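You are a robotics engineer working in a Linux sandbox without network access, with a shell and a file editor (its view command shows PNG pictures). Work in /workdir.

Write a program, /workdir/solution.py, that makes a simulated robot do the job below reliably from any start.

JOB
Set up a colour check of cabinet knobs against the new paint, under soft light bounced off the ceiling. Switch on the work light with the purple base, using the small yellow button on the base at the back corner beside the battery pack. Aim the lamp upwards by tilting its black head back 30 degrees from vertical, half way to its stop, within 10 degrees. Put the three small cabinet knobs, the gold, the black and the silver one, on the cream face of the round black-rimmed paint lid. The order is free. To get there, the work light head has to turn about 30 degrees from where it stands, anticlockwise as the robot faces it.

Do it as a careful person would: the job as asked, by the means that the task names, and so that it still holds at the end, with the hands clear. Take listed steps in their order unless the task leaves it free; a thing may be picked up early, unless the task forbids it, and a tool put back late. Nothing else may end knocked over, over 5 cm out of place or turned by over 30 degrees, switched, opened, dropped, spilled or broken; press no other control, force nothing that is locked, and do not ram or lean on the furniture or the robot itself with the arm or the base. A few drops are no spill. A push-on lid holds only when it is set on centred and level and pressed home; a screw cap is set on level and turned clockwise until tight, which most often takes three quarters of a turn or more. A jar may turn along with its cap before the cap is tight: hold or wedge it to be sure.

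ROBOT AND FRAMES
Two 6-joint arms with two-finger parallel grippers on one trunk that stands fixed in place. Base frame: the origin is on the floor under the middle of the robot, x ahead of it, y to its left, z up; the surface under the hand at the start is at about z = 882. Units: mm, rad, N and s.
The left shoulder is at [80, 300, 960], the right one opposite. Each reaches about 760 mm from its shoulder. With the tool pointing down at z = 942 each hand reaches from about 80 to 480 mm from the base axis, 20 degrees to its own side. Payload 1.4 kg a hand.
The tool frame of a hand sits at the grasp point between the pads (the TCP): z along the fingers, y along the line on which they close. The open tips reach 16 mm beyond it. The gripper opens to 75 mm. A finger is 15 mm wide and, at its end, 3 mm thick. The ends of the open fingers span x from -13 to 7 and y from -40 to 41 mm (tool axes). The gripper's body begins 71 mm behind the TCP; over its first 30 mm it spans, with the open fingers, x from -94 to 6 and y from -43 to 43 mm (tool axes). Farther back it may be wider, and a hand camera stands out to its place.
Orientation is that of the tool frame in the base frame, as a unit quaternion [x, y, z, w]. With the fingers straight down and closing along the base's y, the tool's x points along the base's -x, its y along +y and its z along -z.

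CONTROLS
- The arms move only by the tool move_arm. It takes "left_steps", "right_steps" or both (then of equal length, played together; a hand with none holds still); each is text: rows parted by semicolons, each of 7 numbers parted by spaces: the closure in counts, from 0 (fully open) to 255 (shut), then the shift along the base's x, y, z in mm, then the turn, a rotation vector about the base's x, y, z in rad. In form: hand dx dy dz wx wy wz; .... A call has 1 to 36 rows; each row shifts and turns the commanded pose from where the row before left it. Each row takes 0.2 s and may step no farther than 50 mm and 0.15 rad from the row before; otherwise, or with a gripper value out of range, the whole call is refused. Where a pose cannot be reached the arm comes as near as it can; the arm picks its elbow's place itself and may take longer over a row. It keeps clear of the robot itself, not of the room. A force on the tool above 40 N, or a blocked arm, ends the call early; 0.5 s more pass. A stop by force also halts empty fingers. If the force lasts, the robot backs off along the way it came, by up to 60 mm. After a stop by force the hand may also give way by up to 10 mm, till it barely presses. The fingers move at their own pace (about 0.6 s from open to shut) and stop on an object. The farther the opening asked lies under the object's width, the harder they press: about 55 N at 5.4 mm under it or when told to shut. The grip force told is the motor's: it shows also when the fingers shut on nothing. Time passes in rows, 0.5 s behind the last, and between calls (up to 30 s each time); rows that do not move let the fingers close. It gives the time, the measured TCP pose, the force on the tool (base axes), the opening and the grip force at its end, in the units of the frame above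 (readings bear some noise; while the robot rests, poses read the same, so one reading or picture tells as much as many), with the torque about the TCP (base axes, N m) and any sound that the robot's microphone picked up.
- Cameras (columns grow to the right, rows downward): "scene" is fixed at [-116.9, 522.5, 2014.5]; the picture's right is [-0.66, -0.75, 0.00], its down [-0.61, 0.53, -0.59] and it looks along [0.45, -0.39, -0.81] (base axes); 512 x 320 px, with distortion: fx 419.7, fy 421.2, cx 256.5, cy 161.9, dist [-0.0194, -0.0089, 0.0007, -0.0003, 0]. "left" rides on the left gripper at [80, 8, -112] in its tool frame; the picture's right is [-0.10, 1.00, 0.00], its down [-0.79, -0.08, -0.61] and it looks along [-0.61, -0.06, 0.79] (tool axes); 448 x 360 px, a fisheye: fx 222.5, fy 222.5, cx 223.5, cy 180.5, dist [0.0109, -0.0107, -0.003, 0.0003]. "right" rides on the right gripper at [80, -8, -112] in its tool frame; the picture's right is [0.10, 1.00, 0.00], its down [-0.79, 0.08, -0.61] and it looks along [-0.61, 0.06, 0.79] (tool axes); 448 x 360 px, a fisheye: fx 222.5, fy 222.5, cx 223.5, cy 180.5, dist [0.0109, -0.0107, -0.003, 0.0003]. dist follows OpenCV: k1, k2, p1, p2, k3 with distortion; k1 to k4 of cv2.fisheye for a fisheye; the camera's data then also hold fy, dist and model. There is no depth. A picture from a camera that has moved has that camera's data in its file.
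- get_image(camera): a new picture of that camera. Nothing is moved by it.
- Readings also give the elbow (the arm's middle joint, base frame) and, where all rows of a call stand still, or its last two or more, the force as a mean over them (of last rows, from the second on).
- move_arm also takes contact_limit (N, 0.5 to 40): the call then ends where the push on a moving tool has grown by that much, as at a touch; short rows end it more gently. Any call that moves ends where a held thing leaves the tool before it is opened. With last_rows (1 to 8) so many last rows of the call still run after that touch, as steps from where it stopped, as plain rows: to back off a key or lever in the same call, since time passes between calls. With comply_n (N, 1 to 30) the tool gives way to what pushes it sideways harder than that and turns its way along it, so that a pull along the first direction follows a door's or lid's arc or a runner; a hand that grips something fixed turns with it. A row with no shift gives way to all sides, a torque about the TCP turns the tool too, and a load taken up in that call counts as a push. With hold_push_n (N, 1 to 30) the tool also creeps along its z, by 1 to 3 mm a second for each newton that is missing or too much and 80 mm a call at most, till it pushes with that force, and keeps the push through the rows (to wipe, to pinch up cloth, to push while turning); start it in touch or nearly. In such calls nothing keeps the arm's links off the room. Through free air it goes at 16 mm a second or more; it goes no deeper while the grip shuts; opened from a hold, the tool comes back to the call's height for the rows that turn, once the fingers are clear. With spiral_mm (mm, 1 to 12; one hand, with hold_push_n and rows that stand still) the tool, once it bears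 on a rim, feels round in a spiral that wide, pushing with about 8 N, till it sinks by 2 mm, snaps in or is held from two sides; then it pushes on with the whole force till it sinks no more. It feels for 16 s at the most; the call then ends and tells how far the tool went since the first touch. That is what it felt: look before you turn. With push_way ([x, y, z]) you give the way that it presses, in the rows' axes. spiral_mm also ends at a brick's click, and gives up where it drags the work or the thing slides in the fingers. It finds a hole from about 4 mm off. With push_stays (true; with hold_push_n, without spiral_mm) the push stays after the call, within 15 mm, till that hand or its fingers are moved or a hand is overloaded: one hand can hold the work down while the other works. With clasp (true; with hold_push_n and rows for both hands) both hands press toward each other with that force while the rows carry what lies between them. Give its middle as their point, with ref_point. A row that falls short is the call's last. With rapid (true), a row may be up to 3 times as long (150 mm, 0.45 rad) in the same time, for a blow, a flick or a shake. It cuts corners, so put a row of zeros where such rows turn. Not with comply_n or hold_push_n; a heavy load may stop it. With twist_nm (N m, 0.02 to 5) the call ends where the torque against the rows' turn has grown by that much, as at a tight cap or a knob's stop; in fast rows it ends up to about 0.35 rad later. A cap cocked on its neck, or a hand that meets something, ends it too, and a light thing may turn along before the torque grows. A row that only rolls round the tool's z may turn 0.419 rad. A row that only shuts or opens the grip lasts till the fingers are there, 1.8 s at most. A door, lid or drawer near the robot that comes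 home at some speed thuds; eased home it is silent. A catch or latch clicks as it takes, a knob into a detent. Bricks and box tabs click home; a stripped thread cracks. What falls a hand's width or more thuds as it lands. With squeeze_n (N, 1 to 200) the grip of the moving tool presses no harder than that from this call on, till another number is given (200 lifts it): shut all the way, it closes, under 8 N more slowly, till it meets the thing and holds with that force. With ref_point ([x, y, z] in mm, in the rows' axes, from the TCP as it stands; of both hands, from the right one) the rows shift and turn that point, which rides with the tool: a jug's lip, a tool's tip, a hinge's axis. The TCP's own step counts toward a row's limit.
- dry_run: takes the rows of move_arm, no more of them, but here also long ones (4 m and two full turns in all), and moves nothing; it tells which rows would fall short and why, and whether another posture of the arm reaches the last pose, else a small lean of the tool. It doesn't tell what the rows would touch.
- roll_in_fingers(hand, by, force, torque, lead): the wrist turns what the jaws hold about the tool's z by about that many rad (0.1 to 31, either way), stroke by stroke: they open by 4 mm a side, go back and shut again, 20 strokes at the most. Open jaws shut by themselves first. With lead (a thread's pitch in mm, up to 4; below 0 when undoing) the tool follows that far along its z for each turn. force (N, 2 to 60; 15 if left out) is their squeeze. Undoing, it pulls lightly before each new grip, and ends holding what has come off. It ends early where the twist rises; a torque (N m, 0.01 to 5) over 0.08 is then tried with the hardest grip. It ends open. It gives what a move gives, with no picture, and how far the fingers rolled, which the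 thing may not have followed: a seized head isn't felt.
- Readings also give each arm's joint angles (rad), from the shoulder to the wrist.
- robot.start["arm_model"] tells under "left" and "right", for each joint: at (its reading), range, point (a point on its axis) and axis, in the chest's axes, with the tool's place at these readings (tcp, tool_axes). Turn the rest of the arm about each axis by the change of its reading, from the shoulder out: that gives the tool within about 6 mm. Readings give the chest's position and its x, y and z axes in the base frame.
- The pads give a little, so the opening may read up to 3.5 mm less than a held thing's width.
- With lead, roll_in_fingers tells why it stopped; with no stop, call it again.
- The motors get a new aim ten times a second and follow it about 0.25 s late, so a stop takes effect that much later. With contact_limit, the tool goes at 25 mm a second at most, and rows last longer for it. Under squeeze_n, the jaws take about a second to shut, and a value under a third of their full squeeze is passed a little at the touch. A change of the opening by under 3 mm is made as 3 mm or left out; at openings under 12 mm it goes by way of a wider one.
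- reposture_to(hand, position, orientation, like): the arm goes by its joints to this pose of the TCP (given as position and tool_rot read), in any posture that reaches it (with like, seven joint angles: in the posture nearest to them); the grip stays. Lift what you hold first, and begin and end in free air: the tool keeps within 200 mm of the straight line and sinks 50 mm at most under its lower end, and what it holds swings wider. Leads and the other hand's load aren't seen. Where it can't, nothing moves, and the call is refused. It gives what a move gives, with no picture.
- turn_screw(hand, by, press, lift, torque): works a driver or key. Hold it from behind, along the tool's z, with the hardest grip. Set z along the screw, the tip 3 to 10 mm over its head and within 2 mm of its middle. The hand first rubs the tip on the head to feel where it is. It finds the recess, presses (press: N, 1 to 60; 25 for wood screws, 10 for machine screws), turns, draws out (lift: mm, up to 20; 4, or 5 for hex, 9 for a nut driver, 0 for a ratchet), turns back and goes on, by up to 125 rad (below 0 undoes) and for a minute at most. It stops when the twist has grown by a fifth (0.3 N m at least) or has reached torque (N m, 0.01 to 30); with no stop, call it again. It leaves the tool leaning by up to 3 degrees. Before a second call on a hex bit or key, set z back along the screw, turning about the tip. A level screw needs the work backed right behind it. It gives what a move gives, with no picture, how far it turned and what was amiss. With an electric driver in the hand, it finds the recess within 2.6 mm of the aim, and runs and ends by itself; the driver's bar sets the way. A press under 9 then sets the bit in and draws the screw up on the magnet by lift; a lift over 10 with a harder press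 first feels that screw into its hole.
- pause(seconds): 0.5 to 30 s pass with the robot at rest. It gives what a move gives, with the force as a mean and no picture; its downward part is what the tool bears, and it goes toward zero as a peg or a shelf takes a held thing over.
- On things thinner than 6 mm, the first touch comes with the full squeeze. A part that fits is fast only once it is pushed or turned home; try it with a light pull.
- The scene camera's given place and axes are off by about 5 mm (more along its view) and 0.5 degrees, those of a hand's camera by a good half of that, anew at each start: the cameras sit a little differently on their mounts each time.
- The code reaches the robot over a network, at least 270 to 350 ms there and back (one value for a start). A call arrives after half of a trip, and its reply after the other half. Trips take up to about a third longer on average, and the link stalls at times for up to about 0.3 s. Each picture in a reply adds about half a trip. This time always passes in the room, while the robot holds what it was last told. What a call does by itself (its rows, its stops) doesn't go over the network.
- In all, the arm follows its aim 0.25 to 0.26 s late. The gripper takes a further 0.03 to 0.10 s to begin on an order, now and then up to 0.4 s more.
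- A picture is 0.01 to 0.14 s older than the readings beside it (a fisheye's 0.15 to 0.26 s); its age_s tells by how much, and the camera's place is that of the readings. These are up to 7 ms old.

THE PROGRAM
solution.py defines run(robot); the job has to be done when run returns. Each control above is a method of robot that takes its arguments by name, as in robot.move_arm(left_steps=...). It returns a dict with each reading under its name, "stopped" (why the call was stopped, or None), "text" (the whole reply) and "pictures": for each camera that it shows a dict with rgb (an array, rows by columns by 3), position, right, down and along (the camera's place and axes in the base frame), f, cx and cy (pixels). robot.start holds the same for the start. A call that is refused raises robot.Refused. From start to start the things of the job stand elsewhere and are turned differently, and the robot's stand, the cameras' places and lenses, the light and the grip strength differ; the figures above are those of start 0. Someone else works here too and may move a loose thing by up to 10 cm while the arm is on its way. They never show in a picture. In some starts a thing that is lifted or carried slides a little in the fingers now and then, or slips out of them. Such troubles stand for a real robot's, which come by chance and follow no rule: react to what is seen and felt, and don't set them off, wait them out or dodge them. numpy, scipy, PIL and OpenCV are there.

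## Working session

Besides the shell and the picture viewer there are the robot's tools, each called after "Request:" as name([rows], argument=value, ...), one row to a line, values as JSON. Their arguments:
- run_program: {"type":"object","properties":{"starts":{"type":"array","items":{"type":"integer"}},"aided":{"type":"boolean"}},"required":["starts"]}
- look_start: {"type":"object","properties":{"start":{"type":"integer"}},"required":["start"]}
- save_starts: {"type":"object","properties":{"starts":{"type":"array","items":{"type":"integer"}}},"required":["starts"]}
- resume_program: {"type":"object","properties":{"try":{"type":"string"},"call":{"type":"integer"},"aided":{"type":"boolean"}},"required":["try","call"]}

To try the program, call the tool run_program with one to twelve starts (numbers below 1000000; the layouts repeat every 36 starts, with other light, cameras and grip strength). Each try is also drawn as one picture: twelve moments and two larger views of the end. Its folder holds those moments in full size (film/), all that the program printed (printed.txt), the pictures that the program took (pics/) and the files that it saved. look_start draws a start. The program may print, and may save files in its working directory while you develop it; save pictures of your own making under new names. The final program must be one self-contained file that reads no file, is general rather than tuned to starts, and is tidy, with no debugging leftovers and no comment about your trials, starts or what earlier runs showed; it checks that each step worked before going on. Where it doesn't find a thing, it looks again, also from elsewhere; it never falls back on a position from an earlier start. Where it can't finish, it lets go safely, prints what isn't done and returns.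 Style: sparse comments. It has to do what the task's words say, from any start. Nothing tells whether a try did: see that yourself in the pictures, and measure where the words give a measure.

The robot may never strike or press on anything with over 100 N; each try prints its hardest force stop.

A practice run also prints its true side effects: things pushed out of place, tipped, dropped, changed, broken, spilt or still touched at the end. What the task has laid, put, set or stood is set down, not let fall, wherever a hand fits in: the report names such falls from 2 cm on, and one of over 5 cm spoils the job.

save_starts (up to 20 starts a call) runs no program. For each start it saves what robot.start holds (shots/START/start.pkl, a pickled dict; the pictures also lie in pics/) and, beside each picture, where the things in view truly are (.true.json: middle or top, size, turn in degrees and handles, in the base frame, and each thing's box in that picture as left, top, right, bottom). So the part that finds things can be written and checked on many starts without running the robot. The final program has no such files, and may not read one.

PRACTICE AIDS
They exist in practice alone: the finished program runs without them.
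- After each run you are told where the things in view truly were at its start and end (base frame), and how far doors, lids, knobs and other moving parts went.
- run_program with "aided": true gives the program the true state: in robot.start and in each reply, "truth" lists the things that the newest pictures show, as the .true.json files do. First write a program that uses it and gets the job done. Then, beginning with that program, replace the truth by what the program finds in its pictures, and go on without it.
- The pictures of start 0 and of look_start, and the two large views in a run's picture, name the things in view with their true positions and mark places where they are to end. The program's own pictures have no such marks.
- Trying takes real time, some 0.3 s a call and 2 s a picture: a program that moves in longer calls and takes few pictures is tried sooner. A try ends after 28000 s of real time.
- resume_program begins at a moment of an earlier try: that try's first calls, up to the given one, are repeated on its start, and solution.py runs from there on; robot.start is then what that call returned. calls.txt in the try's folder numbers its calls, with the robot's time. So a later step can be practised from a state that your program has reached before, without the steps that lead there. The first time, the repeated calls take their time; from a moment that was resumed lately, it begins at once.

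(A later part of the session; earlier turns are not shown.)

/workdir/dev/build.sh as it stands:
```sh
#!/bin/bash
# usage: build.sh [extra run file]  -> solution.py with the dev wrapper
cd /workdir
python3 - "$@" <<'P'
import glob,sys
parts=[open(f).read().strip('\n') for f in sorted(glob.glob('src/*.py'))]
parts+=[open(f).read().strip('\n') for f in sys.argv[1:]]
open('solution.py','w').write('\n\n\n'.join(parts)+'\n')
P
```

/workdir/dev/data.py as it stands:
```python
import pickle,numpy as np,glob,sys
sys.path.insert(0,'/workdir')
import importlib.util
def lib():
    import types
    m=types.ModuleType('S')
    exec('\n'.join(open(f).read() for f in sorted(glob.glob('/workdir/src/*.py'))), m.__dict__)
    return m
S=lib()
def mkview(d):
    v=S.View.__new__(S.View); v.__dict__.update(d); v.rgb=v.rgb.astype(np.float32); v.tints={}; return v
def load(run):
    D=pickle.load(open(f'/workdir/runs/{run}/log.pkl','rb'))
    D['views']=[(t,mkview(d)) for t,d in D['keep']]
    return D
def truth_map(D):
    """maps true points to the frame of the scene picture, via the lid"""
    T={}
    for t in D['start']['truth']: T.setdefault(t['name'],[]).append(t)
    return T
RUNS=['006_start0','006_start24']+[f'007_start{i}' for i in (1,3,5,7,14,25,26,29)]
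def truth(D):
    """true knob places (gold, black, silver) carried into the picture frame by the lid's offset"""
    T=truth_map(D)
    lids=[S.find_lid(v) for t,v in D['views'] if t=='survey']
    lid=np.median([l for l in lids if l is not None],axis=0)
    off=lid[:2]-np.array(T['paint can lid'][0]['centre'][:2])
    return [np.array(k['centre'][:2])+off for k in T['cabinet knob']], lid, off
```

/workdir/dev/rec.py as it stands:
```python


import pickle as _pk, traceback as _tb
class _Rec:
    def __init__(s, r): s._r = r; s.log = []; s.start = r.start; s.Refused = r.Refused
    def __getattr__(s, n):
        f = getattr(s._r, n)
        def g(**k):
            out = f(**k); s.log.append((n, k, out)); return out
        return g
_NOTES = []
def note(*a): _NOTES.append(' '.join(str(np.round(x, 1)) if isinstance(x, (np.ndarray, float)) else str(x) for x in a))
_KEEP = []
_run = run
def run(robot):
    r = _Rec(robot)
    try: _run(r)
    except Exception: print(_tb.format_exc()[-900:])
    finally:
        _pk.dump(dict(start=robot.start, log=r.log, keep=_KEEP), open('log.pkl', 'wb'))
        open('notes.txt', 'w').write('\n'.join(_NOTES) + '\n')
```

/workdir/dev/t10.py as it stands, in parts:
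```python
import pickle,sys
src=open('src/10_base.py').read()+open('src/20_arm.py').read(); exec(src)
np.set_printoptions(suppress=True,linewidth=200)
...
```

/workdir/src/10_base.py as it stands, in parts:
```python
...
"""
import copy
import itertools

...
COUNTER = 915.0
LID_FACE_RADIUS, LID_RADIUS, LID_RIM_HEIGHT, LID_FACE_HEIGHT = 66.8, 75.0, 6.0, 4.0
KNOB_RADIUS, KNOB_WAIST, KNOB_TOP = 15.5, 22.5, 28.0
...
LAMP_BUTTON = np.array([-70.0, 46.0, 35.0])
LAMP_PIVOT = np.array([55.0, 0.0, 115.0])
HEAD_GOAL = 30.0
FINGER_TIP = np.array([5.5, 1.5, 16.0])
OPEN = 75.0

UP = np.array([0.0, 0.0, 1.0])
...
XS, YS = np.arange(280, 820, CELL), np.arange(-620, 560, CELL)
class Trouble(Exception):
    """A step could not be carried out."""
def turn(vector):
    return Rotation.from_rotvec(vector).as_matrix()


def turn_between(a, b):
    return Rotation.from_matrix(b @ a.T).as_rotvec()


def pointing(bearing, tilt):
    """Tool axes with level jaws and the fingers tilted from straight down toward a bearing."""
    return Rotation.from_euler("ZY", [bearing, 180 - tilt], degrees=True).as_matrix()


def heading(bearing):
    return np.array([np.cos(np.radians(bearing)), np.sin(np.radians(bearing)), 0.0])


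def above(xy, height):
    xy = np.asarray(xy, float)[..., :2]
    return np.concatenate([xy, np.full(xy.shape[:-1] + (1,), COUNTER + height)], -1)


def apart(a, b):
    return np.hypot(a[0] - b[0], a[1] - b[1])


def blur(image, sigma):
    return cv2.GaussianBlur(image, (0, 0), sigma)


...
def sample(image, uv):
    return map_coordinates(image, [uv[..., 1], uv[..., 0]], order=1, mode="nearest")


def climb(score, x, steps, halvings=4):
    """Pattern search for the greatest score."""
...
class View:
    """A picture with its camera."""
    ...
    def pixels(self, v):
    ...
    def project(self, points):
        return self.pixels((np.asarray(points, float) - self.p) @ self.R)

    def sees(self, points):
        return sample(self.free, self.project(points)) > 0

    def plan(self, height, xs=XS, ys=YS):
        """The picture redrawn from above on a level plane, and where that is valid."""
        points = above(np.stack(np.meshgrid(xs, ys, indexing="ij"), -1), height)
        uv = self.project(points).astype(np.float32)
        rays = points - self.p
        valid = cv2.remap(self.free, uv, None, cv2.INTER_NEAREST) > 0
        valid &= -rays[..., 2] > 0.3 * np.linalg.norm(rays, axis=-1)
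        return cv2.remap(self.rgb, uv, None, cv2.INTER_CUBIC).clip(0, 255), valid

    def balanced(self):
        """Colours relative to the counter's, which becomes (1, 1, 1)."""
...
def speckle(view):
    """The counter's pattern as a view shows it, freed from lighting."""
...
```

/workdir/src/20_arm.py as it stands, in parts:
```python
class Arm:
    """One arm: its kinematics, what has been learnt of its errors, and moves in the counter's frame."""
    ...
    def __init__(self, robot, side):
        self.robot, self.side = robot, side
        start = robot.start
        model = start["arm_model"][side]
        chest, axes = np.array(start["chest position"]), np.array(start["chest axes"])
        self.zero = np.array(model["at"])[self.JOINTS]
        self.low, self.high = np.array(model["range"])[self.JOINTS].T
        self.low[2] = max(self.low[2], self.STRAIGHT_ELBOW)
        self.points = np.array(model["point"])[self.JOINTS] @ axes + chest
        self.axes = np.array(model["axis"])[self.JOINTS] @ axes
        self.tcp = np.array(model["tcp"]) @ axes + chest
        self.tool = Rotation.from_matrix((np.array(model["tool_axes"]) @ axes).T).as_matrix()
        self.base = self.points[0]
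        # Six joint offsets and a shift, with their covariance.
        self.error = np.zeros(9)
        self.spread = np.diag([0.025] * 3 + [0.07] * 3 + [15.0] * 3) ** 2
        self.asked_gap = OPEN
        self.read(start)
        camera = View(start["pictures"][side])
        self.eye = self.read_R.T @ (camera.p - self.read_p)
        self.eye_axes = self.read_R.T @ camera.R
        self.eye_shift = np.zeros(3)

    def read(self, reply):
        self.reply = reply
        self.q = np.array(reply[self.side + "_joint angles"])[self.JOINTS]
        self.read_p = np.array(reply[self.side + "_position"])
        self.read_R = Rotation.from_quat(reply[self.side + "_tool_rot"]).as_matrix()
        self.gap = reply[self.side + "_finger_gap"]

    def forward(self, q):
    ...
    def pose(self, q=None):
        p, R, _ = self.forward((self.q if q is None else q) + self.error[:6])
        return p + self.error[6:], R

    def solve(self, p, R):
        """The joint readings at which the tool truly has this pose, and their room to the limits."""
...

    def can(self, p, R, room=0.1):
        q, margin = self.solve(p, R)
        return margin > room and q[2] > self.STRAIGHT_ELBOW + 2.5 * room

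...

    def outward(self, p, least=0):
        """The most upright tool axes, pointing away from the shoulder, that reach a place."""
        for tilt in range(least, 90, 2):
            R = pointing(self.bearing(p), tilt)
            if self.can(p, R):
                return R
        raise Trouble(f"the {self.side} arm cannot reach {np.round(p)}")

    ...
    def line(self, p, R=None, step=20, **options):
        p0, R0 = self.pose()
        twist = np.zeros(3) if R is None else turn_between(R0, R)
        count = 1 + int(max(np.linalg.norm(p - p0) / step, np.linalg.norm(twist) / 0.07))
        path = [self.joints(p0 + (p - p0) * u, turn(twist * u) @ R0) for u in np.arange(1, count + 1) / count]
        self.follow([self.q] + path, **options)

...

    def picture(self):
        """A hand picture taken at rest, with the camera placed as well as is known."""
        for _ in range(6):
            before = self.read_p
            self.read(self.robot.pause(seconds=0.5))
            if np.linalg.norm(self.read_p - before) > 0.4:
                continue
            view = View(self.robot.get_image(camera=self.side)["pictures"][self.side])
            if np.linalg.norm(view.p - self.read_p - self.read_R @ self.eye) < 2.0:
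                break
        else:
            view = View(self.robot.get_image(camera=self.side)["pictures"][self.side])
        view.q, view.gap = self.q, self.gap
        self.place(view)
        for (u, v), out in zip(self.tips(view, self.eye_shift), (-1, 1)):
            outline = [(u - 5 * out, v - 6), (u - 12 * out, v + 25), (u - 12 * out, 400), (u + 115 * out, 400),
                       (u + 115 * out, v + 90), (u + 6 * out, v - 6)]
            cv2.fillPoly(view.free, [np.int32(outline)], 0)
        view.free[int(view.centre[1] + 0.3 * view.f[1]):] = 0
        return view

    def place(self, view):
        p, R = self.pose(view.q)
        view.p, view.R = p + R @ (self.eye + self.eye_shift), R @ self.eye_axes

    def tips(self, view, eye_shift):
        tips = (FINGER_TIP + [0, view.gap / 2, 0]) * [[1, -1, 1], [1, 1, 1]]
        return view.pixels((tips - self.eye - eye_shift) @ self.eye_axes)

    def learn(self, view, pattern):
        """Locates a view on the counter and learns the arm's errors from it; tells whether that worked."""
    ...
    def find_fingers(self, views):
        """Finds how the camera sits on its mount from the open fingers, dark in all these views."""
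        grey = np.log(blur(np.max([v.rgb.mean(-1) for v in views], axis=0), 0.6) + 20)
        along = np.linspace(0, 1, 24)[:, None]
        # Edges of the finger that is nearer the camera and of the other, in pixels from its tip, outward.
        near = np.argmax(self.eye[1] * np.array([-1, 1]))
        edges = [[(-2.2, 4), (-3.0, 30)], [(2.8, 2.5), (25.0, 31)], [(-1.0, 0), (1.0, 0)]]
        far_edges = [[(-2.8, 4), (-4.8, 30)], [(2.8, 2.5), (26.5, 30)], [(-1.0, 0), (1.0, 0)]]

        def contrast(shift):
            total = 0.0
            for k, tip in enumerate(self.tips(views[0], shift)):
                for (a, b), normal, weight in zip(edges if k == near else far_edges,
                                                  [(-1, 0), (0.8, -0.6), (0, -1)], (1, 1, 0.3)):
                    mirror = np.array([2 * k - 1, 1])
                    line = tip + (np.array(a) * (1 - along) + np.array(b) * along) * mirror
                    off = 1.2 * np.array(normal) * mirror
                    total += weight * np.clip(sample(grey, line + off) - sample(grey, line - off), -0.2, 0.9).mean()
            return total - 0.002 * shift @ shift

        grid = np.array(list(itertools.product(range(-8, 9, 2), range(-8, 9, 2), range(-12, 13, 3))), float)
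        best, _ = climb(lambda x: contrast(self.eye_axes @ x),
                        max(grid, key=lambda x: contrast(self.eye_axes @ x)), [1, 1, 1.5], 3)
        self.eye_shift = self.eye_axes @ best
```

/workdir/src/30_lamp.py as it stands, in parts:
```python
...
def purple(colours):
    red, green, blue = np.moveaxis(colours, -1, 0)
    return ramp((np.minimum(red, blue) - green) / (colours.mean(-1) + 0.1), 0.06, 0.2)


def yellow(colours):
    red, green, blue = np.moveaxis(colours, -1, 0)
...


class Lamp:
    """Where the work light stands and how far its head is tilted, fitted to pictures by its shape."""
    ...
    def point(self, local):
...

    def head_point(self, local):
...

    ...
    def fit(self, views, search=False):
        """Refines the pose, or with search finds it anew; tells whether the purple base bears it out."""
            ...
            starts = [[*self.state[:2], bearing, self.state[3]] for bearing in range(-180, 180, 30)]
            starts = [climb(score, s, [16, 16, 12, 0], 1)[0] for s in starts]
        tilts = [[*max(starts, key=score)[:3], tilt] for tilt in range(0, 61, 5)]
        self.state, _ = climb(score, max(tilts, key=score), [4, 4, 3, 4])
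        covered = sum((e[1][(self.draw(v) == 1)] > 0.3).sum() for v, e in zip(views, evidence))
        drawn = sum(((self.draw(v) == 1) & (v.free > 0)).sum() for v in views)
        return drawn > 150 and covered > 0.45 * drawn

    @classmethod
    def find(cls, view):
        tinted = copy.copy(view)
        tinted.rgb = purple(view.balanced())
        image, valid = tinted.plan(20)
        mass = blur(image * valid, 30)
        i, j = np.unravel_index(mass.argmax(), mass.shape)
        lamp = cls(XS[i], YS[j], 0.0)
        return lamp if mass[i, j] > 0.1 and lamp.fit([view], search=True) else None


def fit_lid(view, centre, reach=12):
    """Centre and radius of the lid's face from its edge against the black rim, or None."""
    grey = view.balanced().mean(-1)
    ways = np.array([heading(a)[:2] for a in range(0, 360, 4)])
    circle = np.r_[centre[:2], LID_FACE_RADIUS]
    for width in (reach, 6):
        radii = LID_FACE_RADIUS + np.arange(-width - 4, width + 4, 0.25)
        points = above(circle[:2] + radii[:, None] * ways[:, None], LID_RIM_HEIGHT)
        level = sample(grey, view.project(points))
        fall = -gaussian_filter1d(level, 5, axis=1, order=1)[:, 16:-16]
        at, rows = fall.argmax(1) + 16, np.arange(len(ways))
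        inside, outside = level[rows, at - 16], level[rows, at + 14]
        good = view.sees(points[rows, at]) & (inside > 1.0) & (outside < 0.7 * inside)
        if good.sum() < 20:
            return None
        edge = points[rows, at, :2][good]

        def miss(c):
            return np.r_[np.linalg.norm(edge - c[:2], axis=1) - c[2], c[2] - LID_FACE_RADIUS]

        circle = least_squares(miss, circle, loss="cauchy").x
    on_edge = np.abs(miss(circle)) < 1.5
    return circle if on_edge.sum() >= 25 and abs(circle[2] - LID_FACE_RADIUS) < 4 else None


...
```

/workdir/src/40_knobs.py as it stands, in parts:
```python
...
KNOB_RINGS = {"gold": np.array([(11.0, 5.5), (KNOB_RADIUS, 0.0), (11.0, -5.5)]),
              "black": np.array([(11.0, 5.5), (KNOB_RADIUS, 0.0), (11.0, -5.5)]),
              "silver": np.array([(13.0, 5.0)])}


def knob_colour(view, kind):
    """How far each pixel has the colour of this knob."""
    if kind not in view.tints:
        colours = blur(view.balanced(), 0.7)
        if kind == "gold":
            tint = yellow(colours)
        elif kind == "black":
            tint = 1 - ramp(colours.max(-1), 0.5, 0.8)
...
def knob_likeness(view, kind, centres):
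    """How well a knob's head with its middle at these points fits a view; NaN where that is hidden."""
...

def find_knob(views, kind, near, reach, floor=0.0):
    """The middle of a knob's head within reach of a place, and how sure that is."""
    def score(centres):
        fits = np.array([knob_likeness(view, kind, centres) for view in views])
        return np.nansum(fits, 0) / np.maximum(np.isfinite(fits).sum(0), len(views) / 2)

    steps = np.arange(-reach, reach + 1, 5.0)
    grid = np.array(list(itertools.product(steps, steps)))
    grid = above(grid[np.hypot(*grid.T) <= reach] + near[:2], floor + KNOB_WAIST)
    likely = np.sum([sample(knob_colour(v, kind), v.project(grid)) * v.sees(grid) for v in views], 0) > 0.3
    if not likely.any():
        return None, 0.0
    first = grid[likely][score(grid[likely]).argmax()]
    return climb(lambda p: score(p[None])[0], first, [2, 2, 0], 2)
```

View /workdir/view/a.png

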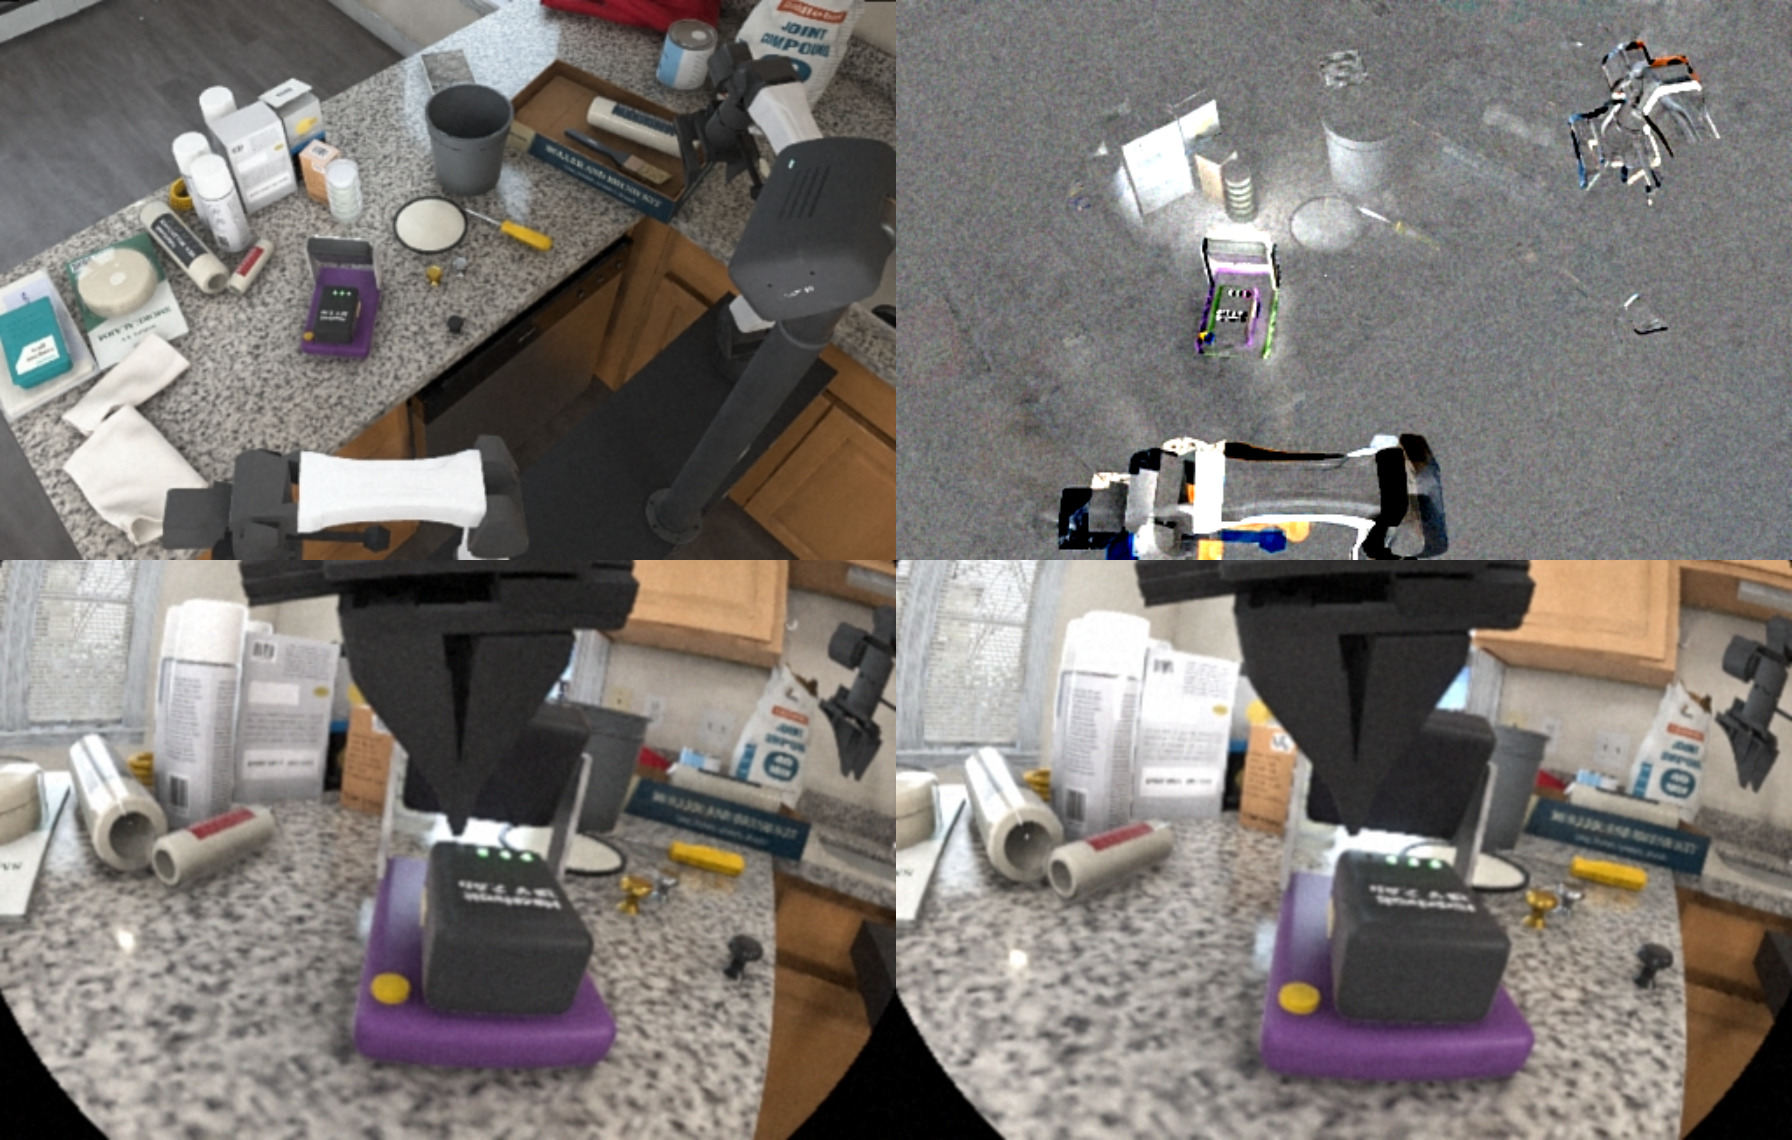

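```bash
cd /workdir/dev && cat > t23.py <<'E'
from data import *
import cv2
D=load('008_start0'); V=D['views']
class R: pass
r=R(); r.start=D['start']; A=S.Arm(r,'right'); A.find_fingers([v for t,v in V if t=='survey'])
ims=[]
for v in (V[7][1],V[8][1]):
    ys,zs=np.arange(-90,90,.25),np.arange(-90,30,.25)
    P=np.stack([np.full((len(zs),len(ys)),5.5),*np.meshgrid(ys,zs)],-1)
    uv=v.pixels((P-A.eye-A.eye_shift)@A.eye_axes).astype(np.float32)
    im=(255*(cv2.remap(v.rgb,uv,None,cv2.INTER_CUBIC).clip(0,255)/255)**0.5).astype(np.uint8)[...,::-1].copy()
    for k in range(0,720,40): cv2.line(im,(k,0),(k,480),(0,200,0) if k!=360 else (0,0,255),1)
    for k in range(0,480,40): cv2.line(im,(0,k),(720,k),(0,200,0) if k!=360 else (0,0,255),1)
    ims.append(im)
top=np.hstack(ims)
# side view of the right hand in its own x-z plane
v=V[6][1]
L=S.Arm(r,'left'); lv=[w for t,w in V if t=='left']; L.find_fingers(lv); pat=S.speckle(V[0][1])[0]
for w in lv+[v]: print(L.learn(w,pat))
p=np.array([423.7,58.5,1151.8]); Rm=S.pointing(45,60)
xs,zs=np.arange(-100,120,.4),np.arange(-260,40,.4)
X,Z=np.meshgrid(xs,zs,indexing='ij'); P=p+X[...,None]*Rm[:,0]+Z[...,None]*Rm[:,2]
im=(255*(cv2.remap(v.rgb,v.project(P).astype(np.float32),None,cv2.INTER_CUBIC).clip(0,255)/255)**0.5).astype(np.uint8)[...,::-1].copy()
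for k in range(0,750,50): cv2.line(im,(k,0),(k,550),(0,200,0) if k!=650 else (0,0,255),1)
for k in range(0,550,50): cv2.line(im,(0,k),(750,k),(0,200,0) if k!=250 else (0,0,255),1)
cv2.imwrite('/workdir/view/a.png',np.vstack([top,np.pad(im,((0,0),(0,1440-im.shape[1]),(0,0)))]))
E
python3 t23.py
```

```text
True
True
True
True
True
```

View /workdir/view/a.png

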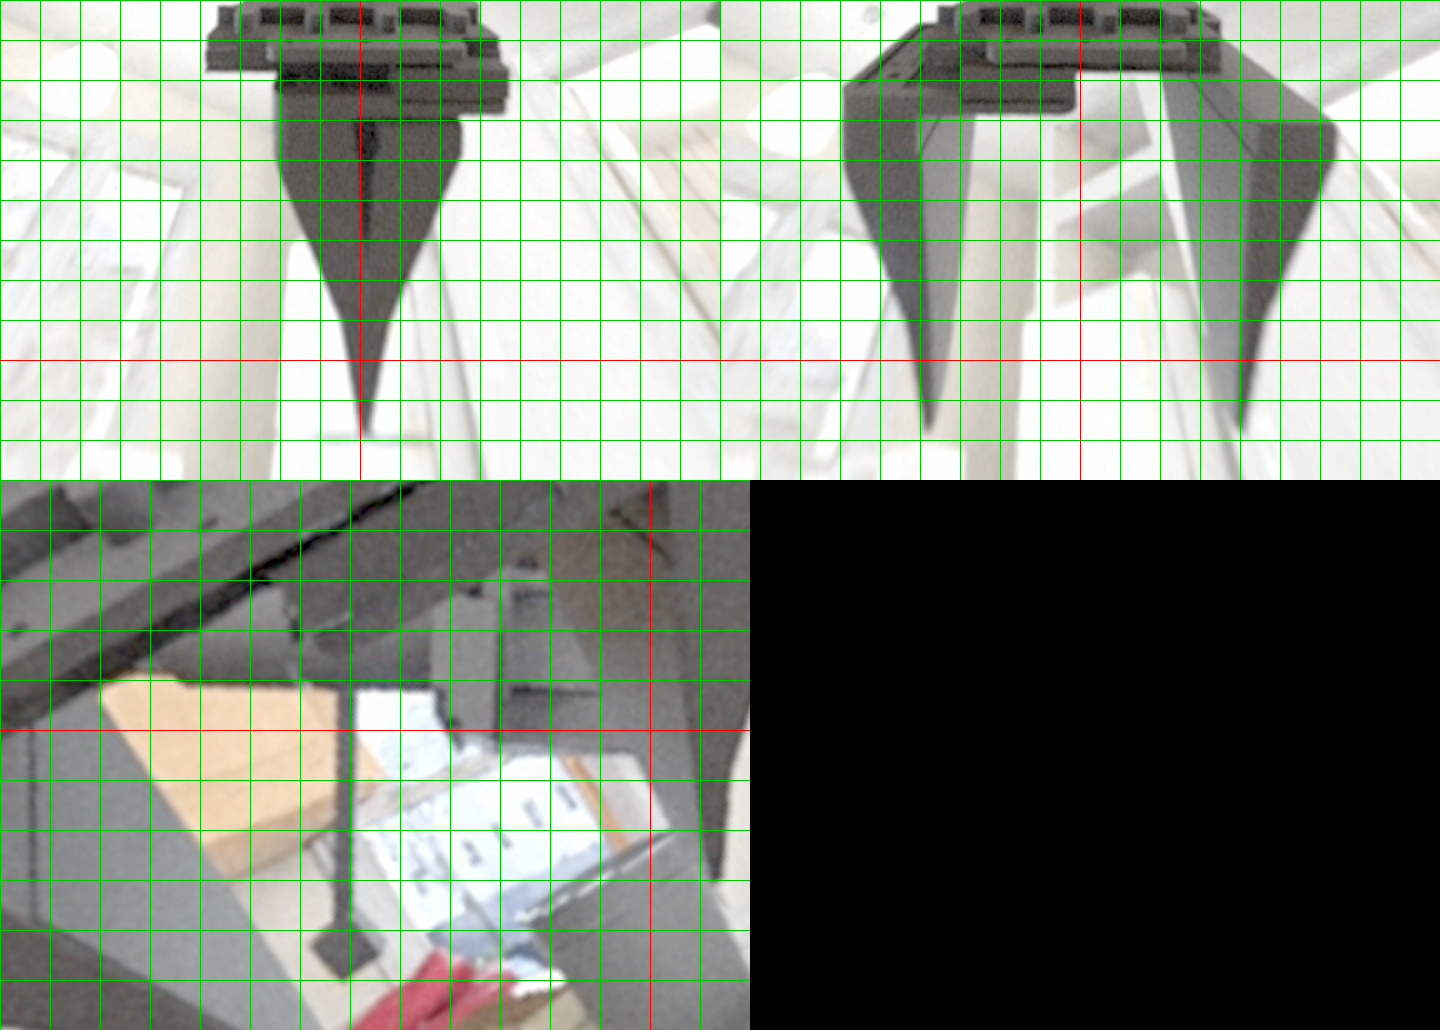

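```bash
cd /workdir && python3 - <<'E'
s=open('src/20_arm.py').read()
i=s.index('    def outward('); j=s.index('    def picture(')
s=s[:i]+'''    def radius(self, p):
        return apart(p, self.base)

    def outward(self, p, least=0, bearing=None):
        """The most upright tool axes that reach a place, by default pointing away from the shoulder."""
        for tilt in range(least, 90):
            R = pointing(self.bearing(p) if bearing is None else bearing, tilt)
            if self.can(p, R):
                return R
        raise Trouble(f"the {self.side} arm cannot reach {np.round(p)}")

    def play(self, rows, **options):
        closure = round(255 * (1 - self.asked_gap / OPEN))
        text = "; ".join(f"{closure} " + " ".join(f"{v:.5f}" for v in row) for row in rows)
        self.read(self.robot.move_arm(**{self.side + "_steps": text}, **options))
        if self.reply["stopped"]:
            raise Trouble(f"the {self.side} arm was stopped: {self.reply['stopped']}")

    def follow(self, joint_path):
        """Moves on from the present readings, easing into the end."""
        path = np.array([self.q, *joint_path])
        path = np.insert(path, -1, [path[-1] + u * (path[-2] - path[-1]) for u in (0.45, 0.15)], axis=0)
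        poses = [self.forward(q)[:2] for q in path]
        rows = [np.r_[b[0] - a[0], turn_between(a[1], b[1])] for a, b in zip(poses, poses[1:])] + [np.zeros(6)]
        for first in range(0, len(rows), 36):
            self.play(rows[first:first + 36])

    def joints(self, p, R):
        q, margin = self.solve(p, R)
        if margin < 0:
            raise Trouble(f"the {self.side} arm cannot reach {np.round(p)}")
        return q

    def swing(self, p, R):
        """Through free air, joint by joint."""
        q = self.joints(p, R)
        count = 1 + int(np.abs(q - self.q) @ [14, 12, 9, 8, 8, 8])
        self.follow(np.linspace(self.q, q, count + 1)[1:])

    def line(self, p, R=None, step=15):
        p0, R0 = self.pose()
        R = R0 if R is None else R
        twist = turn_between(R0, R)
        bend = np.abs(self.joints(p, R) - self.q).max()
        count = 1 + int(max(np.linalg.norm(p - p0) / step, np.linalg.norm(twist) / 0.07, bend / 0.06))
        self.follow([self.joints(p0 + (p - p0) * u, turn(twist * u) @ R0) for u in np.arange(1, count + 1) / count])

    def approach(self, p, R, way, distances):
        """Comes in by stages along one line, so that joint friction stays the same and is made up for."""
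        for distance in distances:
            self.line(p - distance * way, R, step=8)

    def nudge(self, shift):
        self.play([np.r_[shift / 2, 0, 0, 0]] * 2 + [np.zeros(6)])

    def grip(self, gap):
        self.asked_gap = gap
        self.play([np.zeros(6)] * 3, squeeze_n=SQUEEZE)

    def post(self, bearing, radius=400, height=175):
        p = above(self.base + radius * heading(bearing), height)
        return p, self.outward(p)

    def travel(self, p, R):
        """Swings round only near the shoulder and high up; goes in and out along radial lines."""
        here = self.pose()[0]
        if abs(self.bearing(here) - self.bearing(p)) > 3:
            for end in (here, p):
                if self.radius(end) > 450 or end[2] < COUNTER + 100:
                    self.swing(*self.post(self.bearing(end), min(self.radius(end), 400)))
        self.swing(p, R)

'''+s[j:]
s=s.replace("def can(self, p, R, room=0.1):","def can(self, p, R, room=0.06):").replace("q[2] > self.STRAIGHT_ELBOW + 2.5 * room","q[2] > self.STRAIGHT_ELBOW + 0.3")
s=s.replace('''        # Six joint offsets and a shift, with their covariance.
        self.error = np.zeros(9)
        self.spread = np.diag([0.025] * 3 + [0.07] * 3 + [15.0] * 3) ** 2
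''','''        self.forget()
''')
s=s.replace('''    def read(self, reply):''','''    def forget(self):
        # Six joint offsets and a shift, with their covariance.
        self.error = np.zeros(9)
        self.spread = np.diag([0.025] * 3 + [0.07] * 3 + [15.0] * 3) ** 2

    def read(self, reply):''')
i=s.index('        # Edges of the finger that is nearer'); j=s.index('        grid = np.array(list(itertools.product(range(-8')
s=s[:i]+'''        # A finger's edges in pixels from its tip (outward, down), each with its normal and weight.
        edges = [((-2.5, 4), (-3.9, 30), (-1, 0), 1), ((2.8, 2.5), (25.8, 30.5), (0.8, -0.6), 1),
                 ((-1, 0), (1, 0), (0, -1), 0.3)]

        def contrast(shift):
            total = 0.0
            for tip, out in zip(self.tips(views[0], shift), (-1, 1)):
                for a, b, normal, weight in edges:
                    line = tip + (np.array(a) * (1 - along) + np.array(b) * along) * (out, 1)
                    off = 1.2 * np.array(normal) * (out, 1)
                    total += weight * np.clip(sample(grey, line + off) - sample(grey, line - off), -0.2, 0.9).mean()
            return total - 0.002 * shift @ shift

'''+s[j:]
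open('src/20_arm.py','w').write(s)

s=open('src/10_base.py').read()
s=s.replace("OPEN = 75.0\n","OPEN, SQUEEZE = 75.0, 35.0\n").replace("= 66.8, 75.0, 6.0, 4.0","= 67.2, 75.0, 6.0, 4.0")
open('src/10_base.py','w').write(s)

s=open('src/30_lamp.py').read()
i=s.index('    @classmethod\n    def find'); j=s.index('def fit_lid')
s=s[:i]+'''    @classmethod
    def find(cls, views):
        plans = [view.plan(20, image=purple(view.balanced())) for view in views]
        mass = blur(sum(image * valid for image, valid in plans) / np.float32(len(views)), 30)
        i, j = np.unravel_index(mass.argmax(), mass.shape)
        lamp = cls(XS[i], YS[j], 0.0)
        return lamp if mass[i, j] > 0.05 and lamp.fit(views, search=True) else None

    def find_button(self, view):
        """The middle of the yellow button's top, near where the lamp's shape puts it, or None."""
        tint = yellow(blur(view.balanced(), 0.5))
        ring = np.array([heading(a) for a in range(0, 360, 20)])

        def score(p):
            # The disc half way up the button's side stands for its whole outline.
            inside, outside = (sample(tint, view.project(p - 2 * UP + np.vstack([r * ring for r in radii]))).mean()
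                               for radii in ((2.5, 5, 7), (9, 11, 13)))
            return inside - outside

        near = [self.point(LAMP_BUTTON + [x, y, 0]) for x in range(-15, 16, 3) for y in range(-15, 16, 3)]
        p, sure = climb(score, max(near, key=score), [1.5, 1.5, 0], 2)
        return p if sure > 0.35 else None


'''+s[j:]
s=s.replace('''    tinted = copy.copy(view)
    tinted.rgb = view.balanced().mean(-1)
    image, valid = tinted.plan(LID_RIM_HEIGHT)
''','''    image, valid = view.plan(LID_RIM_HEIGHT, image=view.balanced().mean(-1))
''')
open('src/30_lamp.py','w').write(s)

s=open('src/10_base.py').read()
s=s.replace("def plan(self, height, xs=XS, ys=YS):","def plan(self, height, xs=XS, ys=YS, image=None):")
s=s.replace("return cv2.remap(self.rgb, uv, None, cv2.INTER_CUBIC).clip(0, 255), valid","return cv2.remap(self.rgb if image is None else image, uv, None, cv2.INTER_CUBIC).clip(0, 255), valid")
s=s.replace("import copy\n","")
open('src/10_base.py','w').write(s)

s=open('src/40_knobs.py').read()
i=s.index('def find_knob')
s=s[:i]+'''def find_knob(views, kind, lid, near, reach):
    """The middle of a knob's head within reach of a place, or None."""
    def score(centres):
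        fits = np.array([knob_likeness(view, kind, centres) for view in views])
        return np.nansum(fits, 0) / np.maximum(np.isfinite(fits).sum(0), len(views) / 2)

    steps = np.arange(-reach, reach + 1, 5.0)
    grid = np.array(list(itertools.product(steps, steps)))
    grid = above(grid[np.hypot(*grid.T) <= reach] + near[:2], KNOB_WAIST)
    grid[apart(grid.T, lid) < LID_RADIUS, 2] += LID_FACE_HEIGHT
    grid = grid[sum(sample(knob_colour(v, kind), v.project(grid)) * v.sees(grid) for v in views) > 0.3]
    if not len(grid):
        return None
    centre, sure = climb(lambda p: score(p[None])[0], grid[score(grid).argmax()], [2, 2, 0], 2)
    note('  find', kind, len(views), centre, round(sure, 2))
    return centre if sure > 0.52 else None


def clearance(centre, R, others):
    """The room between other knobs and a hand that has a knob at this place."""
    parts = centre + (HAND_PARTS - GRASP) @ R.T
    low = parts[parts[:, 2] < centre[2] + 14]
    gaps = [min(apart(low.T, other).min(), apart(centre, other) - KNOB_RADIUS) - KNOB_RADIUS for other in others]
    return min(gaps, default=np.inf)
'''
s=s.replace('''np.array([(13.0, 5.0)])}
''','''np.array([(13.0, 5.0)])}
# In tool axes: where a knob's head is held, and the lowest corners of the fingers and the camera.
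GRASP = np.array([-2.0, 0.0, 4.0])
KNOB_GAP = 43.0
HAND_PARTS = np.array([(x, side * (KNOB_GAP / 2 + thick), z) for side in (-1, 1) for x, thick, z in
                       ((6, 2, 16), (-13, 2, 16), (6, 4, 0), (6, 6, -10), (6, 10, -20))]
                      + [(x, y, z) for y in (-20, -8, 4) for x, z in ((88, -106), (100, -122))])
# Places on the lid, outward and leftward from its middle as the right shoulder sees it.
SLOTS = np.array([(7.0, 32.0), (7.0, -16.0), (-33.0, 8.0)])
''')
open('src/40_knobs.py','w').write(s)
E
cat > src/50_job.py <<'E'
class Job:
    def __init__(self, robot):
        self.robot = robot
        self.left, self.right = Arm(robot, "left"), Arm(robot, "right")
        self.pattern = self.lid = self.lamp = None
        self.knobs = {}

    def park(self, arm):
        arm.travel(*arm.post(55 if arm is self.left else -30, 240))

    def look(self, arm, pose=None):
        """A hand picture located on the counter, or None."""
        if pose is not None:
            arm.travel(*pose)
        view = arm.picture()
        ok = arm.learn(view, self.pattern)
        keep(sys._getframe(1).f_code.co_name + ('' if ok else ' lost'), view)
        if not ok: note('LOST view')
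        return view if ok else None

    def calibrate(self, arm, posts):
        """Looks from several posts to find the camera's seat and the arm's errors."""
        views = []
        for post in posts:
            arm.travel(*arm.post(*post))
            views.append(arm.picture())
        arm.find_fingers(views)
        views = [view for view in views if arm.learn(view, self.pattern)]
        note('calibrate', len(views), np.degrees(arm.error[:6]), arm.error[6:], arm.eye_shift)
        if len(views) < 2:
            raise Trouble(f"the {arm.side} hand camera does not recognise the counter")
        return views

    def prepare(self):
        for arm in (self.left, self.right):
            arm.line(arm.pose()[0] + [-10, 0, 110], pointing(0, 6))
            self.park(arm)
        scene = View(self.robot.get_image(camera="scene")["pictures"]["scene"])
        self.pattern = speckle(scene)[0]
        views = self.calibrate(self.right, [(-5, 345), (12, 440), (28, 345), (45, 345)])
        circles = [circle for circle in map(find_lid, views) if circle is not None]
        if circles:
            # The lid's known size sets the scale of the scene camera's map.
            circle = np.median(circles, axis=0)
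            scene.p = above(circle, 0) + (scene.p - above(circle, 0)) * LID_FACE_RADIUS / circle[2]
            self.pattern = speckle(scene)[0]
            self.right.forget()
            views = [view for view in views if self.right.learn(view, self.pattern)]
        keep('scene', scene); [keep('survey', v) for v in views]
        self.take_stock(views)

    def take_stock(self, views):
        """Finds the lid and the knobs in these views; tells whether all are there."""
        circles = [circle for circle in map(find_lid, views) if circle is not None]
        self.knobs = {}
        if not circles:
            return False
        self.lid = np.median(circles, axis=0)[:2] if np.ptp(circles, axis=0).max() < 8 else circles[-1][:2]
        for kind in KNOB_RINGS:
            centre = find_knob(views, kind, self.lid, self.right.base + 480 * heading(20), 340)
            if centre is not None:
                self.knobs[kind] = centre
        note('stock', self.lid, *[f'{k} {np.round(p[:2] - self.lid)}' for k, p in self.knobs.items()])
        return len(self.knobs) == len(KNOB_RINGS)

    def survey(self):
        """Looks from more and more posts till the lid and all the knobs are found."""
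        arm = self.right
        middle = 15 if self.lid is None else arm.bearing(self.lid)
        posts = [(0, 440), (14, 370), (30, 345), (-12, 345, 200), (6, 280, 200), (22, 440, 210), (45, 345), (-25, 345)]
        views = []
        for swing, *rest in posts:
            view = self.look(arm, arm.post(middle + swing, *rest))
            if view is not None:
                views.append(view)
                if len(views) > 1 and self.take_stock(views[-3:]):
                    return

    def on_lid(self, centre):
        return apart(centre, self.lid) < 50

    def set_knobs(self):
        for _ in range(10):
            loose = [kind for kind, centre in self.knobs.items() if not self.on_lid(centre)]
            if loose:
                try:
                    self.fetch(min(loose, key=lambda kind: apart(self.knobs[kind], self.lid)))
                except Trouble as trouble:
                    note('TROUBLE', trouble)
                    self.let_go()
            self.survey()
            missing = [kind for kind in KNOB_RINGS if kind not in self.knobs or not self.on_lid(self.knobs[kind])]
            if not missing:
                return
            if not loose and not any(kind in self.knobs for kind in missing):
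                break
        raise Trouble("not seen on the lid: " + ", ".join(missing))

    def choose_slot(self, others):
        """The next place on the lid, moved aside if another knob is too near it."""
        arm = self.right
        bearing = arm.bearing(self.lid)
        axes = turn(UP * np.radians(bearing))[:2, :2]
        wanted = SLOTS[sum(map(self.on_lid, others))] - [np.clip(arm.radius(self.lid) - 605, 0, 10), 0]

        def centre(slot):
            return above(self.lid + axes @ slot, LID_FACE_HEIGHT + KNOB_WAIST)

        def merit(slot):
            return min(clearance(centre(slot), pointing(bearing, 40), others), 8) - 0.2 * apart(slot, wanted)

        slots = wanted + np.array(list(itertools.product(range(-80, 81, 2), repeat=2)))
        return centre(max(slots[(np.hypot(*slots.T) < 45) & (slots[:, 1] > -20)], key=merit))

    def holding(self, centre, bearing, tilt):
        """The tool pose that has a knob's head at this place, tilted further only where it must be."""
        R = self.right.outward(centre - pointing(bearing, tilt) @ GRASP, tilt, bearing)
        return centre - R @ GRASP, R

    def fetch(self, kind):
        arm = self.right
        others = [centre for other, centre in self.knobs.items() if other != kind]
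        slot = self.choose_slot(others)
        # The knob keeps upright by being set down with the tilt that it was taken with.
        tilts = [self.holding(p, arm.bearing(p), 34)[1][2, 2] for p in (slot, self.knobs[kind])]
        tilt = round(np.degrees(np.arccos(-max(tilts))))
        if tilt > 56:
            raise Trouble("the lid is out of reach")
        home, bearing = self.pick(kind, tilt, others)
        try:
            slot = self.carry(slot, tilt, others)
        except Trouble:
            if self.holds_knob():
                arm.line(*self.holding(above(home, arm.pose()[0][2] - COUNTER), bearing, tilt))
                self.set_down(home, bearing, tilt)
            raise
        self.set_down(slot, arm.bearing(slot), tilt)

    def pick(self, kind, tilt, others):
        arm, centre = self.right, self.knobs[kind]
        bearings = [arm.bearing(centre) + aside for aside in range(-45, 46, 5)]
        bearing = max((b for b in bearings if arm.can(centre + 5 * UP, pointing(b, tilt))),
                      key=lambda b: min(clearance(centre, pointing(b, tilt), others), 12)
                      - 0.1 * abs(b - arm.bearing(centre)), default=arm.bearing(centre))
        arm.travel(*self.holding(centre + 85 * UP, bearing, tilt))
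        arm.grip(KNOB_GAP)
        for height in (55, 32):
            arm.line(*self.holding(centre + height * UP, bearing, tilt))
            view = self.look(arm)
            centre = None if view is None else find_knob([view], kind, self.lid, centre, 10)
            if centre is None:
                raise Trouble(f"the {kind} knob is not where it was")
        p, R = self.holding(centre, bearing, tilt)
        arm.approach(p, R, -UP, (16, 6, 0))
        miss = (arm.pose()[0] - p) @ R
        note('pick', kind, 'tilt', tilt, 'aside', round(bearing - arm.bearing(centre)), 'miss', miss)
        keep('grasp', arm.picture())
        arm.grip(0)
        note('gap', arm.gap)
        if not self.holds_knob():
            raise Trouble(f"the {kind} knob was missed")
        return centre, bearing

    def holds_knob(self):
        return self.right.asked_gap == 0 and 8 < self.right.gap < 36

    def carry(self, slot, tilt, others):
        """Takes the held knob over its slot, no higher than need be; gives the slot as last seen."""
        arm = self.right
        start, bearing = arm.pose()[0], arm.bearing(slot)
        gate = slot - 60 * heading(bearing)
        way = np.vstack([np.linspace(start, gate, 25), np.linspace(gate, slot, 8)])
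        lift = 16 if all(apart(way.T, other).min() > 45 for other in others) else 34
        arm.line(above(start, slot[2] + lift - COUNTER))
        arm.line(*self.holding(gate + lift * UP, bearing, tilt))
        view = self.look(arm)
        circle = None if view is None else fit_lid(view, self.lid)
        note('carry', lift, None if circle is None else circle - [*self.lid, 0], arm.gap)
        if not self.holds_knob():
            raise Trouble("the knob slipped")
        if circle is None:
            raise Trouble("the lid is not where it was")
        arm.line(*self.holding(slot + lift * UP, bearing, tilt))
        return slot

    def set_down(self, centre, bearing, tilt):
        """Lowers the held knob till it stands, then lets go."""
        arm = self.right
        p, R = self.holding(centre, bearing, tilt)
        arm.approach(p, R, -UP, (11, 6))
        lag = 0.0
        for _ in range(16):
            before = arm.pose()[0]
            arm.nudge(np.r_[0.4 * (p - before)[:2], -2.5])
            now = arm.pose()[0]
            lag = max(0.0, lag + 2.5 - (before[2] - now[2]))
            note('   down', now - p, lag, np.array(arm.reply['right_wrist_force']))
            if lag > (6 if now[2] < p[2] + 3 else 14) or now[2] < p[2] - 7:
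                break
        keep('down', arm.picture())
        arm.nudge(lag / 2 * UP)
        self.let_go()

    def let_go(self):
        """Opens the right hand and lifts it clear."""
        arm = self.right
        if arm.asked_gap < KNOB_GAP:
            arm.grip(KNOB_GAP)
        p, R = arm.pose()
        note('let go', p)
        if p[2] < COUNTER + 70:
            bearing, tilt = np.degrees([np.arctan2(R[1, 2], R[0, 2]), np.arccos(-R[2, 2])])
            p = above(p, 75)
            arm.line(p, arm.outward(p, round(tilt), bearing))
        arm.grip(OPEN)

    def find_lamp(self, arm, bearing):
        views = []
        for post in ((0, 400), (-18, 345), (18, 345), (0, 300, 230), (-36, 345), (36, 345)):
            view = self.look(arm, arm.post(bearing + post[0], *post[1:]))
            views += [] if view is None else [view]
            if len(views) > 1:
                self.lamp = Lamp.find(views[-3:])
                if self.lamp is not None:
                    note('lamp', self.lamp.state)
                    return
        raise Trouble("the work light was not found")

    def head_hold(self, angle, tilt):
        """The tool pose that has the top of the head between the fingers, from along its hinge."""
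        lamp = Lamp(*self.lamp.state[:3], angle)
        return lamp.head_point([0, -26, 31]), lamp.head_axes @ lamp.axes.T @ pointing(lamp.state[2] + 90, tilt)

    def aim_head(self):
        arm = self.right
        self.find_lamp(arm, 35 if self.lid is None else arm.bearing(self.lid) + 22)
        for attempt in range(5):
            tilt = next((t for t in range(62, 82, 2) if all(arm.can(*self.head_hold(a, t)) for a in (0, 35))), 80)
            p, R = self.head_hold(0, tilt)
            back = p - 80 * R[:, 2]
            arm.travel(back - 25 * R[:, 2], R)
            views = [self.look(arm)]
            arm.line(back, R)
            views = [view for view in views + [self.look(arm)] if view is not None]
            if not (views and self.lamp.fit(views)):
                self.find_lamp(arm, arm.bearing(p))
                continue
            angle = self.lamp.state[3]
            note('head', tilt, self.lamp.state)
            if abs(angle - HEAD_GOAL) < 5:
                return
            self.turn_head(max(angle, 0), tilt)
            arm.line(back - 25 * R[:, 2], R)
        raise Trouble(f"the head stands at about {self.lamp.state[3]:.0f} degrees")

    def turn_head(self, angle, tilt):
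        arm = self.right
        p, R = self.head_hold(angle, tilt)
        arm.approach(p, R, R[:, 2], (70, 45, 20, 0))
        note('  hold miss', (arm.pose()[0] - p) @ self.lamp.axes)
        try:
            arm.grip(0)
            note('  gripped', (arm.pose()[0] - p) @ self.lamp.axes, arm.gap)
            if 22 < arm.gap < 34:
                pivot, hinge, first = self.lamp.point(LAMP_PIVOT), -self.lamp.axes[:, 1], arm.pose()[1]
                for _ in range(3):
                    p, R = arm.pose()
                    rest = np.radians(HEAD_GOAL - angle) - turn_between(first, R) @ hinge
                    note('  rest', np.degrees(rest), np.array(arm.reply['right_wrist_force']), 10 * np.array(arm.reply['right_torque']))
                    if abs(rest) < 0.025:
                        break
                    turns = [turn(hinge * a) for a in np.linspace(0, rest, 2 + int(abs(rest) / 0.04))[1:]]
                    arm.follow([arm.joints(pivot + T @ (p - pivot), T @ R) for T in turns])
        finally:
            p0 = arm.pose()[0]
            arm.grip(OPEN)
            p, R = arm.pose()
            note('  sprang', (p - p0) @ self.lamp.axes)
            arm.line(p - 70 * R[:, 2] + 10 * UP)

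    def switch_on(self):
        left, right = self.left, self.right
        if self.lamp is None:
            self.find_lamp(right, 35)
        bearing = left.bearing(self.lamp.point(LAMP_BUTTON))
        right.travel(*right.post(right.bearing(self.lamp.state) - 35, 345, 220))
        dark = self.look(right); keep('scene dark', View(self.robot.get_image(camera="scene")["pictures"]["scene"]))
        views = self.calibrate(left, [(bearing + 25, 330), (bearing + 10, 420), (bearing + 5, 330), (bearing - 10, 330)])
        [keep('left', v) for v in views]
        self.lamp.fit(views); note('lamp', self.lamp.state)
        self.press()
        self.park(left)
        lit = self.look(right); keep('scene lit', View(self.robot.get_image(camera="scene")["pictures"]["scene"]))

    def press(self):
        """Presses the button with shut fingers that lean away from the battery; tells whether it clicked."""
        arm, lamp = self.left, self.lamp
        R = turn(-lamp.axes[:, 0] * np.radians(14)) @ pointing(lamp.state[2], 42)
        tip = R @ [5, 0, 16] + lamp.axes @ [1.5, -1, 0]
        button = lamp.point(LAMP_BUTTON)
        arm.grip(0)
        arm.travel(button - tip + 85 * UP, R)
        for height in (55, 25):
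            arm.line(button - tip + height * UP, R)
            view = self.look(arm)
            button = None if view is None else lamp.find_button(view)
            if button is None:
                return False
            note('button', (button - lamp.point(LAMP_BUTTON)) @ lamp.axes)
        p = button - tip
        arm.approach(p, R, -UP, (14, 5))
        clicked = False
        for _ in range(30):
            arm.nudge(np.r_[0.6 * (p - arm.pose()[0])[:2], -3.0])
            miss = (arm.pose()[0] - p) @ lamp.axes
            clicked = "click" in str(arm.reply.get("heard"))
            note('   press', miss, np.array(arm.reply['left_wrist_force']), clicked)
            if clicked or np.hypot(*miss[:2]) > 8 or miss[2] < -8:
                break
        arm.line(p + 85 * UP, R)
        return clicked


def run(robot):
    job = Job(robot)
    job.prepare()
    for step in (job.set_knobs, job.aim_head, job.switch_on):
        try:
            step()
        except Trouble as trouble:
            print("Not done:", trouble)
    job.park(job.right)
E
python3 - <<'E'
s=open('/workdir/dev/rec.py').read()
s=s.replace("import pickle as _pk, traceback as _tb","import pickle as _pk, traceback as _tb, sys")
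s=s.replace("_KEEP = []\n","""_KEEP = []
def keep(tag, v):
    d = dict(v.__dict__); d['rgb'] = v.rgb.astype(np.uint8); d.pop('tints'); d['call'] = len(_R[0].log); _KEEP.append((tag, d))
_R = []
""").replace("    r = _Rec(robot)\n","    r = _Rec(robot); _R.append(r)\n")
s=s.replace("def note(*a): _NOTES.append(' '.join(str(np.round(x, 1)) if isinstance(x, (np.ndarray, float)) else str(x) for x in a))",
"def note(*a): _NOTES.append(f'{len(_R[0].log)} ' + ' '.join(' '.join(str(np.round(x, 1)).split()) if isinstance(x, np.ndarray) else f'{x:.2f}' if isinstance(x, float) else str(x) for x in a))")
open('/workdir/dev/rec.py','w').write(s)
s=open('/workdir/dev/data.py').read()
s=s.replace("    return m\n","    m.note=lambda *a: None; m.keep=lambda *a: None\n    return m\n")
open('/workdir/dev/data.py','w').write(s)
E
dev/build.sh dev/rec.py; python3 -c "import solution"; cd dev; cat > t24.py <<'E'
from data import *
import time
np.set_printoptions(precision=1,suppress=True,linewidth=200)
D=load('008_start0'); V=D['views']
for tag,lo in (('survey',1),('left',15)):
    vs=[v for t,v in V if t==tag]
    for sub in (vs[:2],vs[1:3],vs[2:]):
        t0=time.time(); l=S.Lamp.find(sub); print(tag,None if l is None else l.state,round(time.time()-t0,1))
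for i in (19,20,21,26): print(l.find_button(V[i][1]), l.point(S.LAMP_BUTTON))
E
python3 t24.py
```

```text
survey [560.8 178.  -45.   -4. ] 2.7
survey [562.  177.5 -45.8   5. ] 2.5
survey [561.5 177.  -45.8   0. ] 2.7
left [565.5 180.5 -45.   27.2] 2.6
left [564.5 179.5 -46.3  23.2] 2.8
left [564.8 179.2 -46.5  25. ] 2.8
[549.9 261.3 950. ] [549.9 261.7 950. ]
[548.2 264.2 950. ] [549.9 261.7 950. ]
[547.5 265.4 950. ] [549.9 261.7 950. ]
[549.9 260.9 950. ] [549.9 261.7 950. ]
```

```bash
cd /workdir && sed -i 's/for height in (55, 25):/for height in (65, 45):/; s/arm.approach(p, R, -UP, (14, 5))/arm.approach(p, R, -UP, (25, 13, 5))/' src/50_job.py && dev/build.sh dev/rec.py
```

```text
(no output)
```

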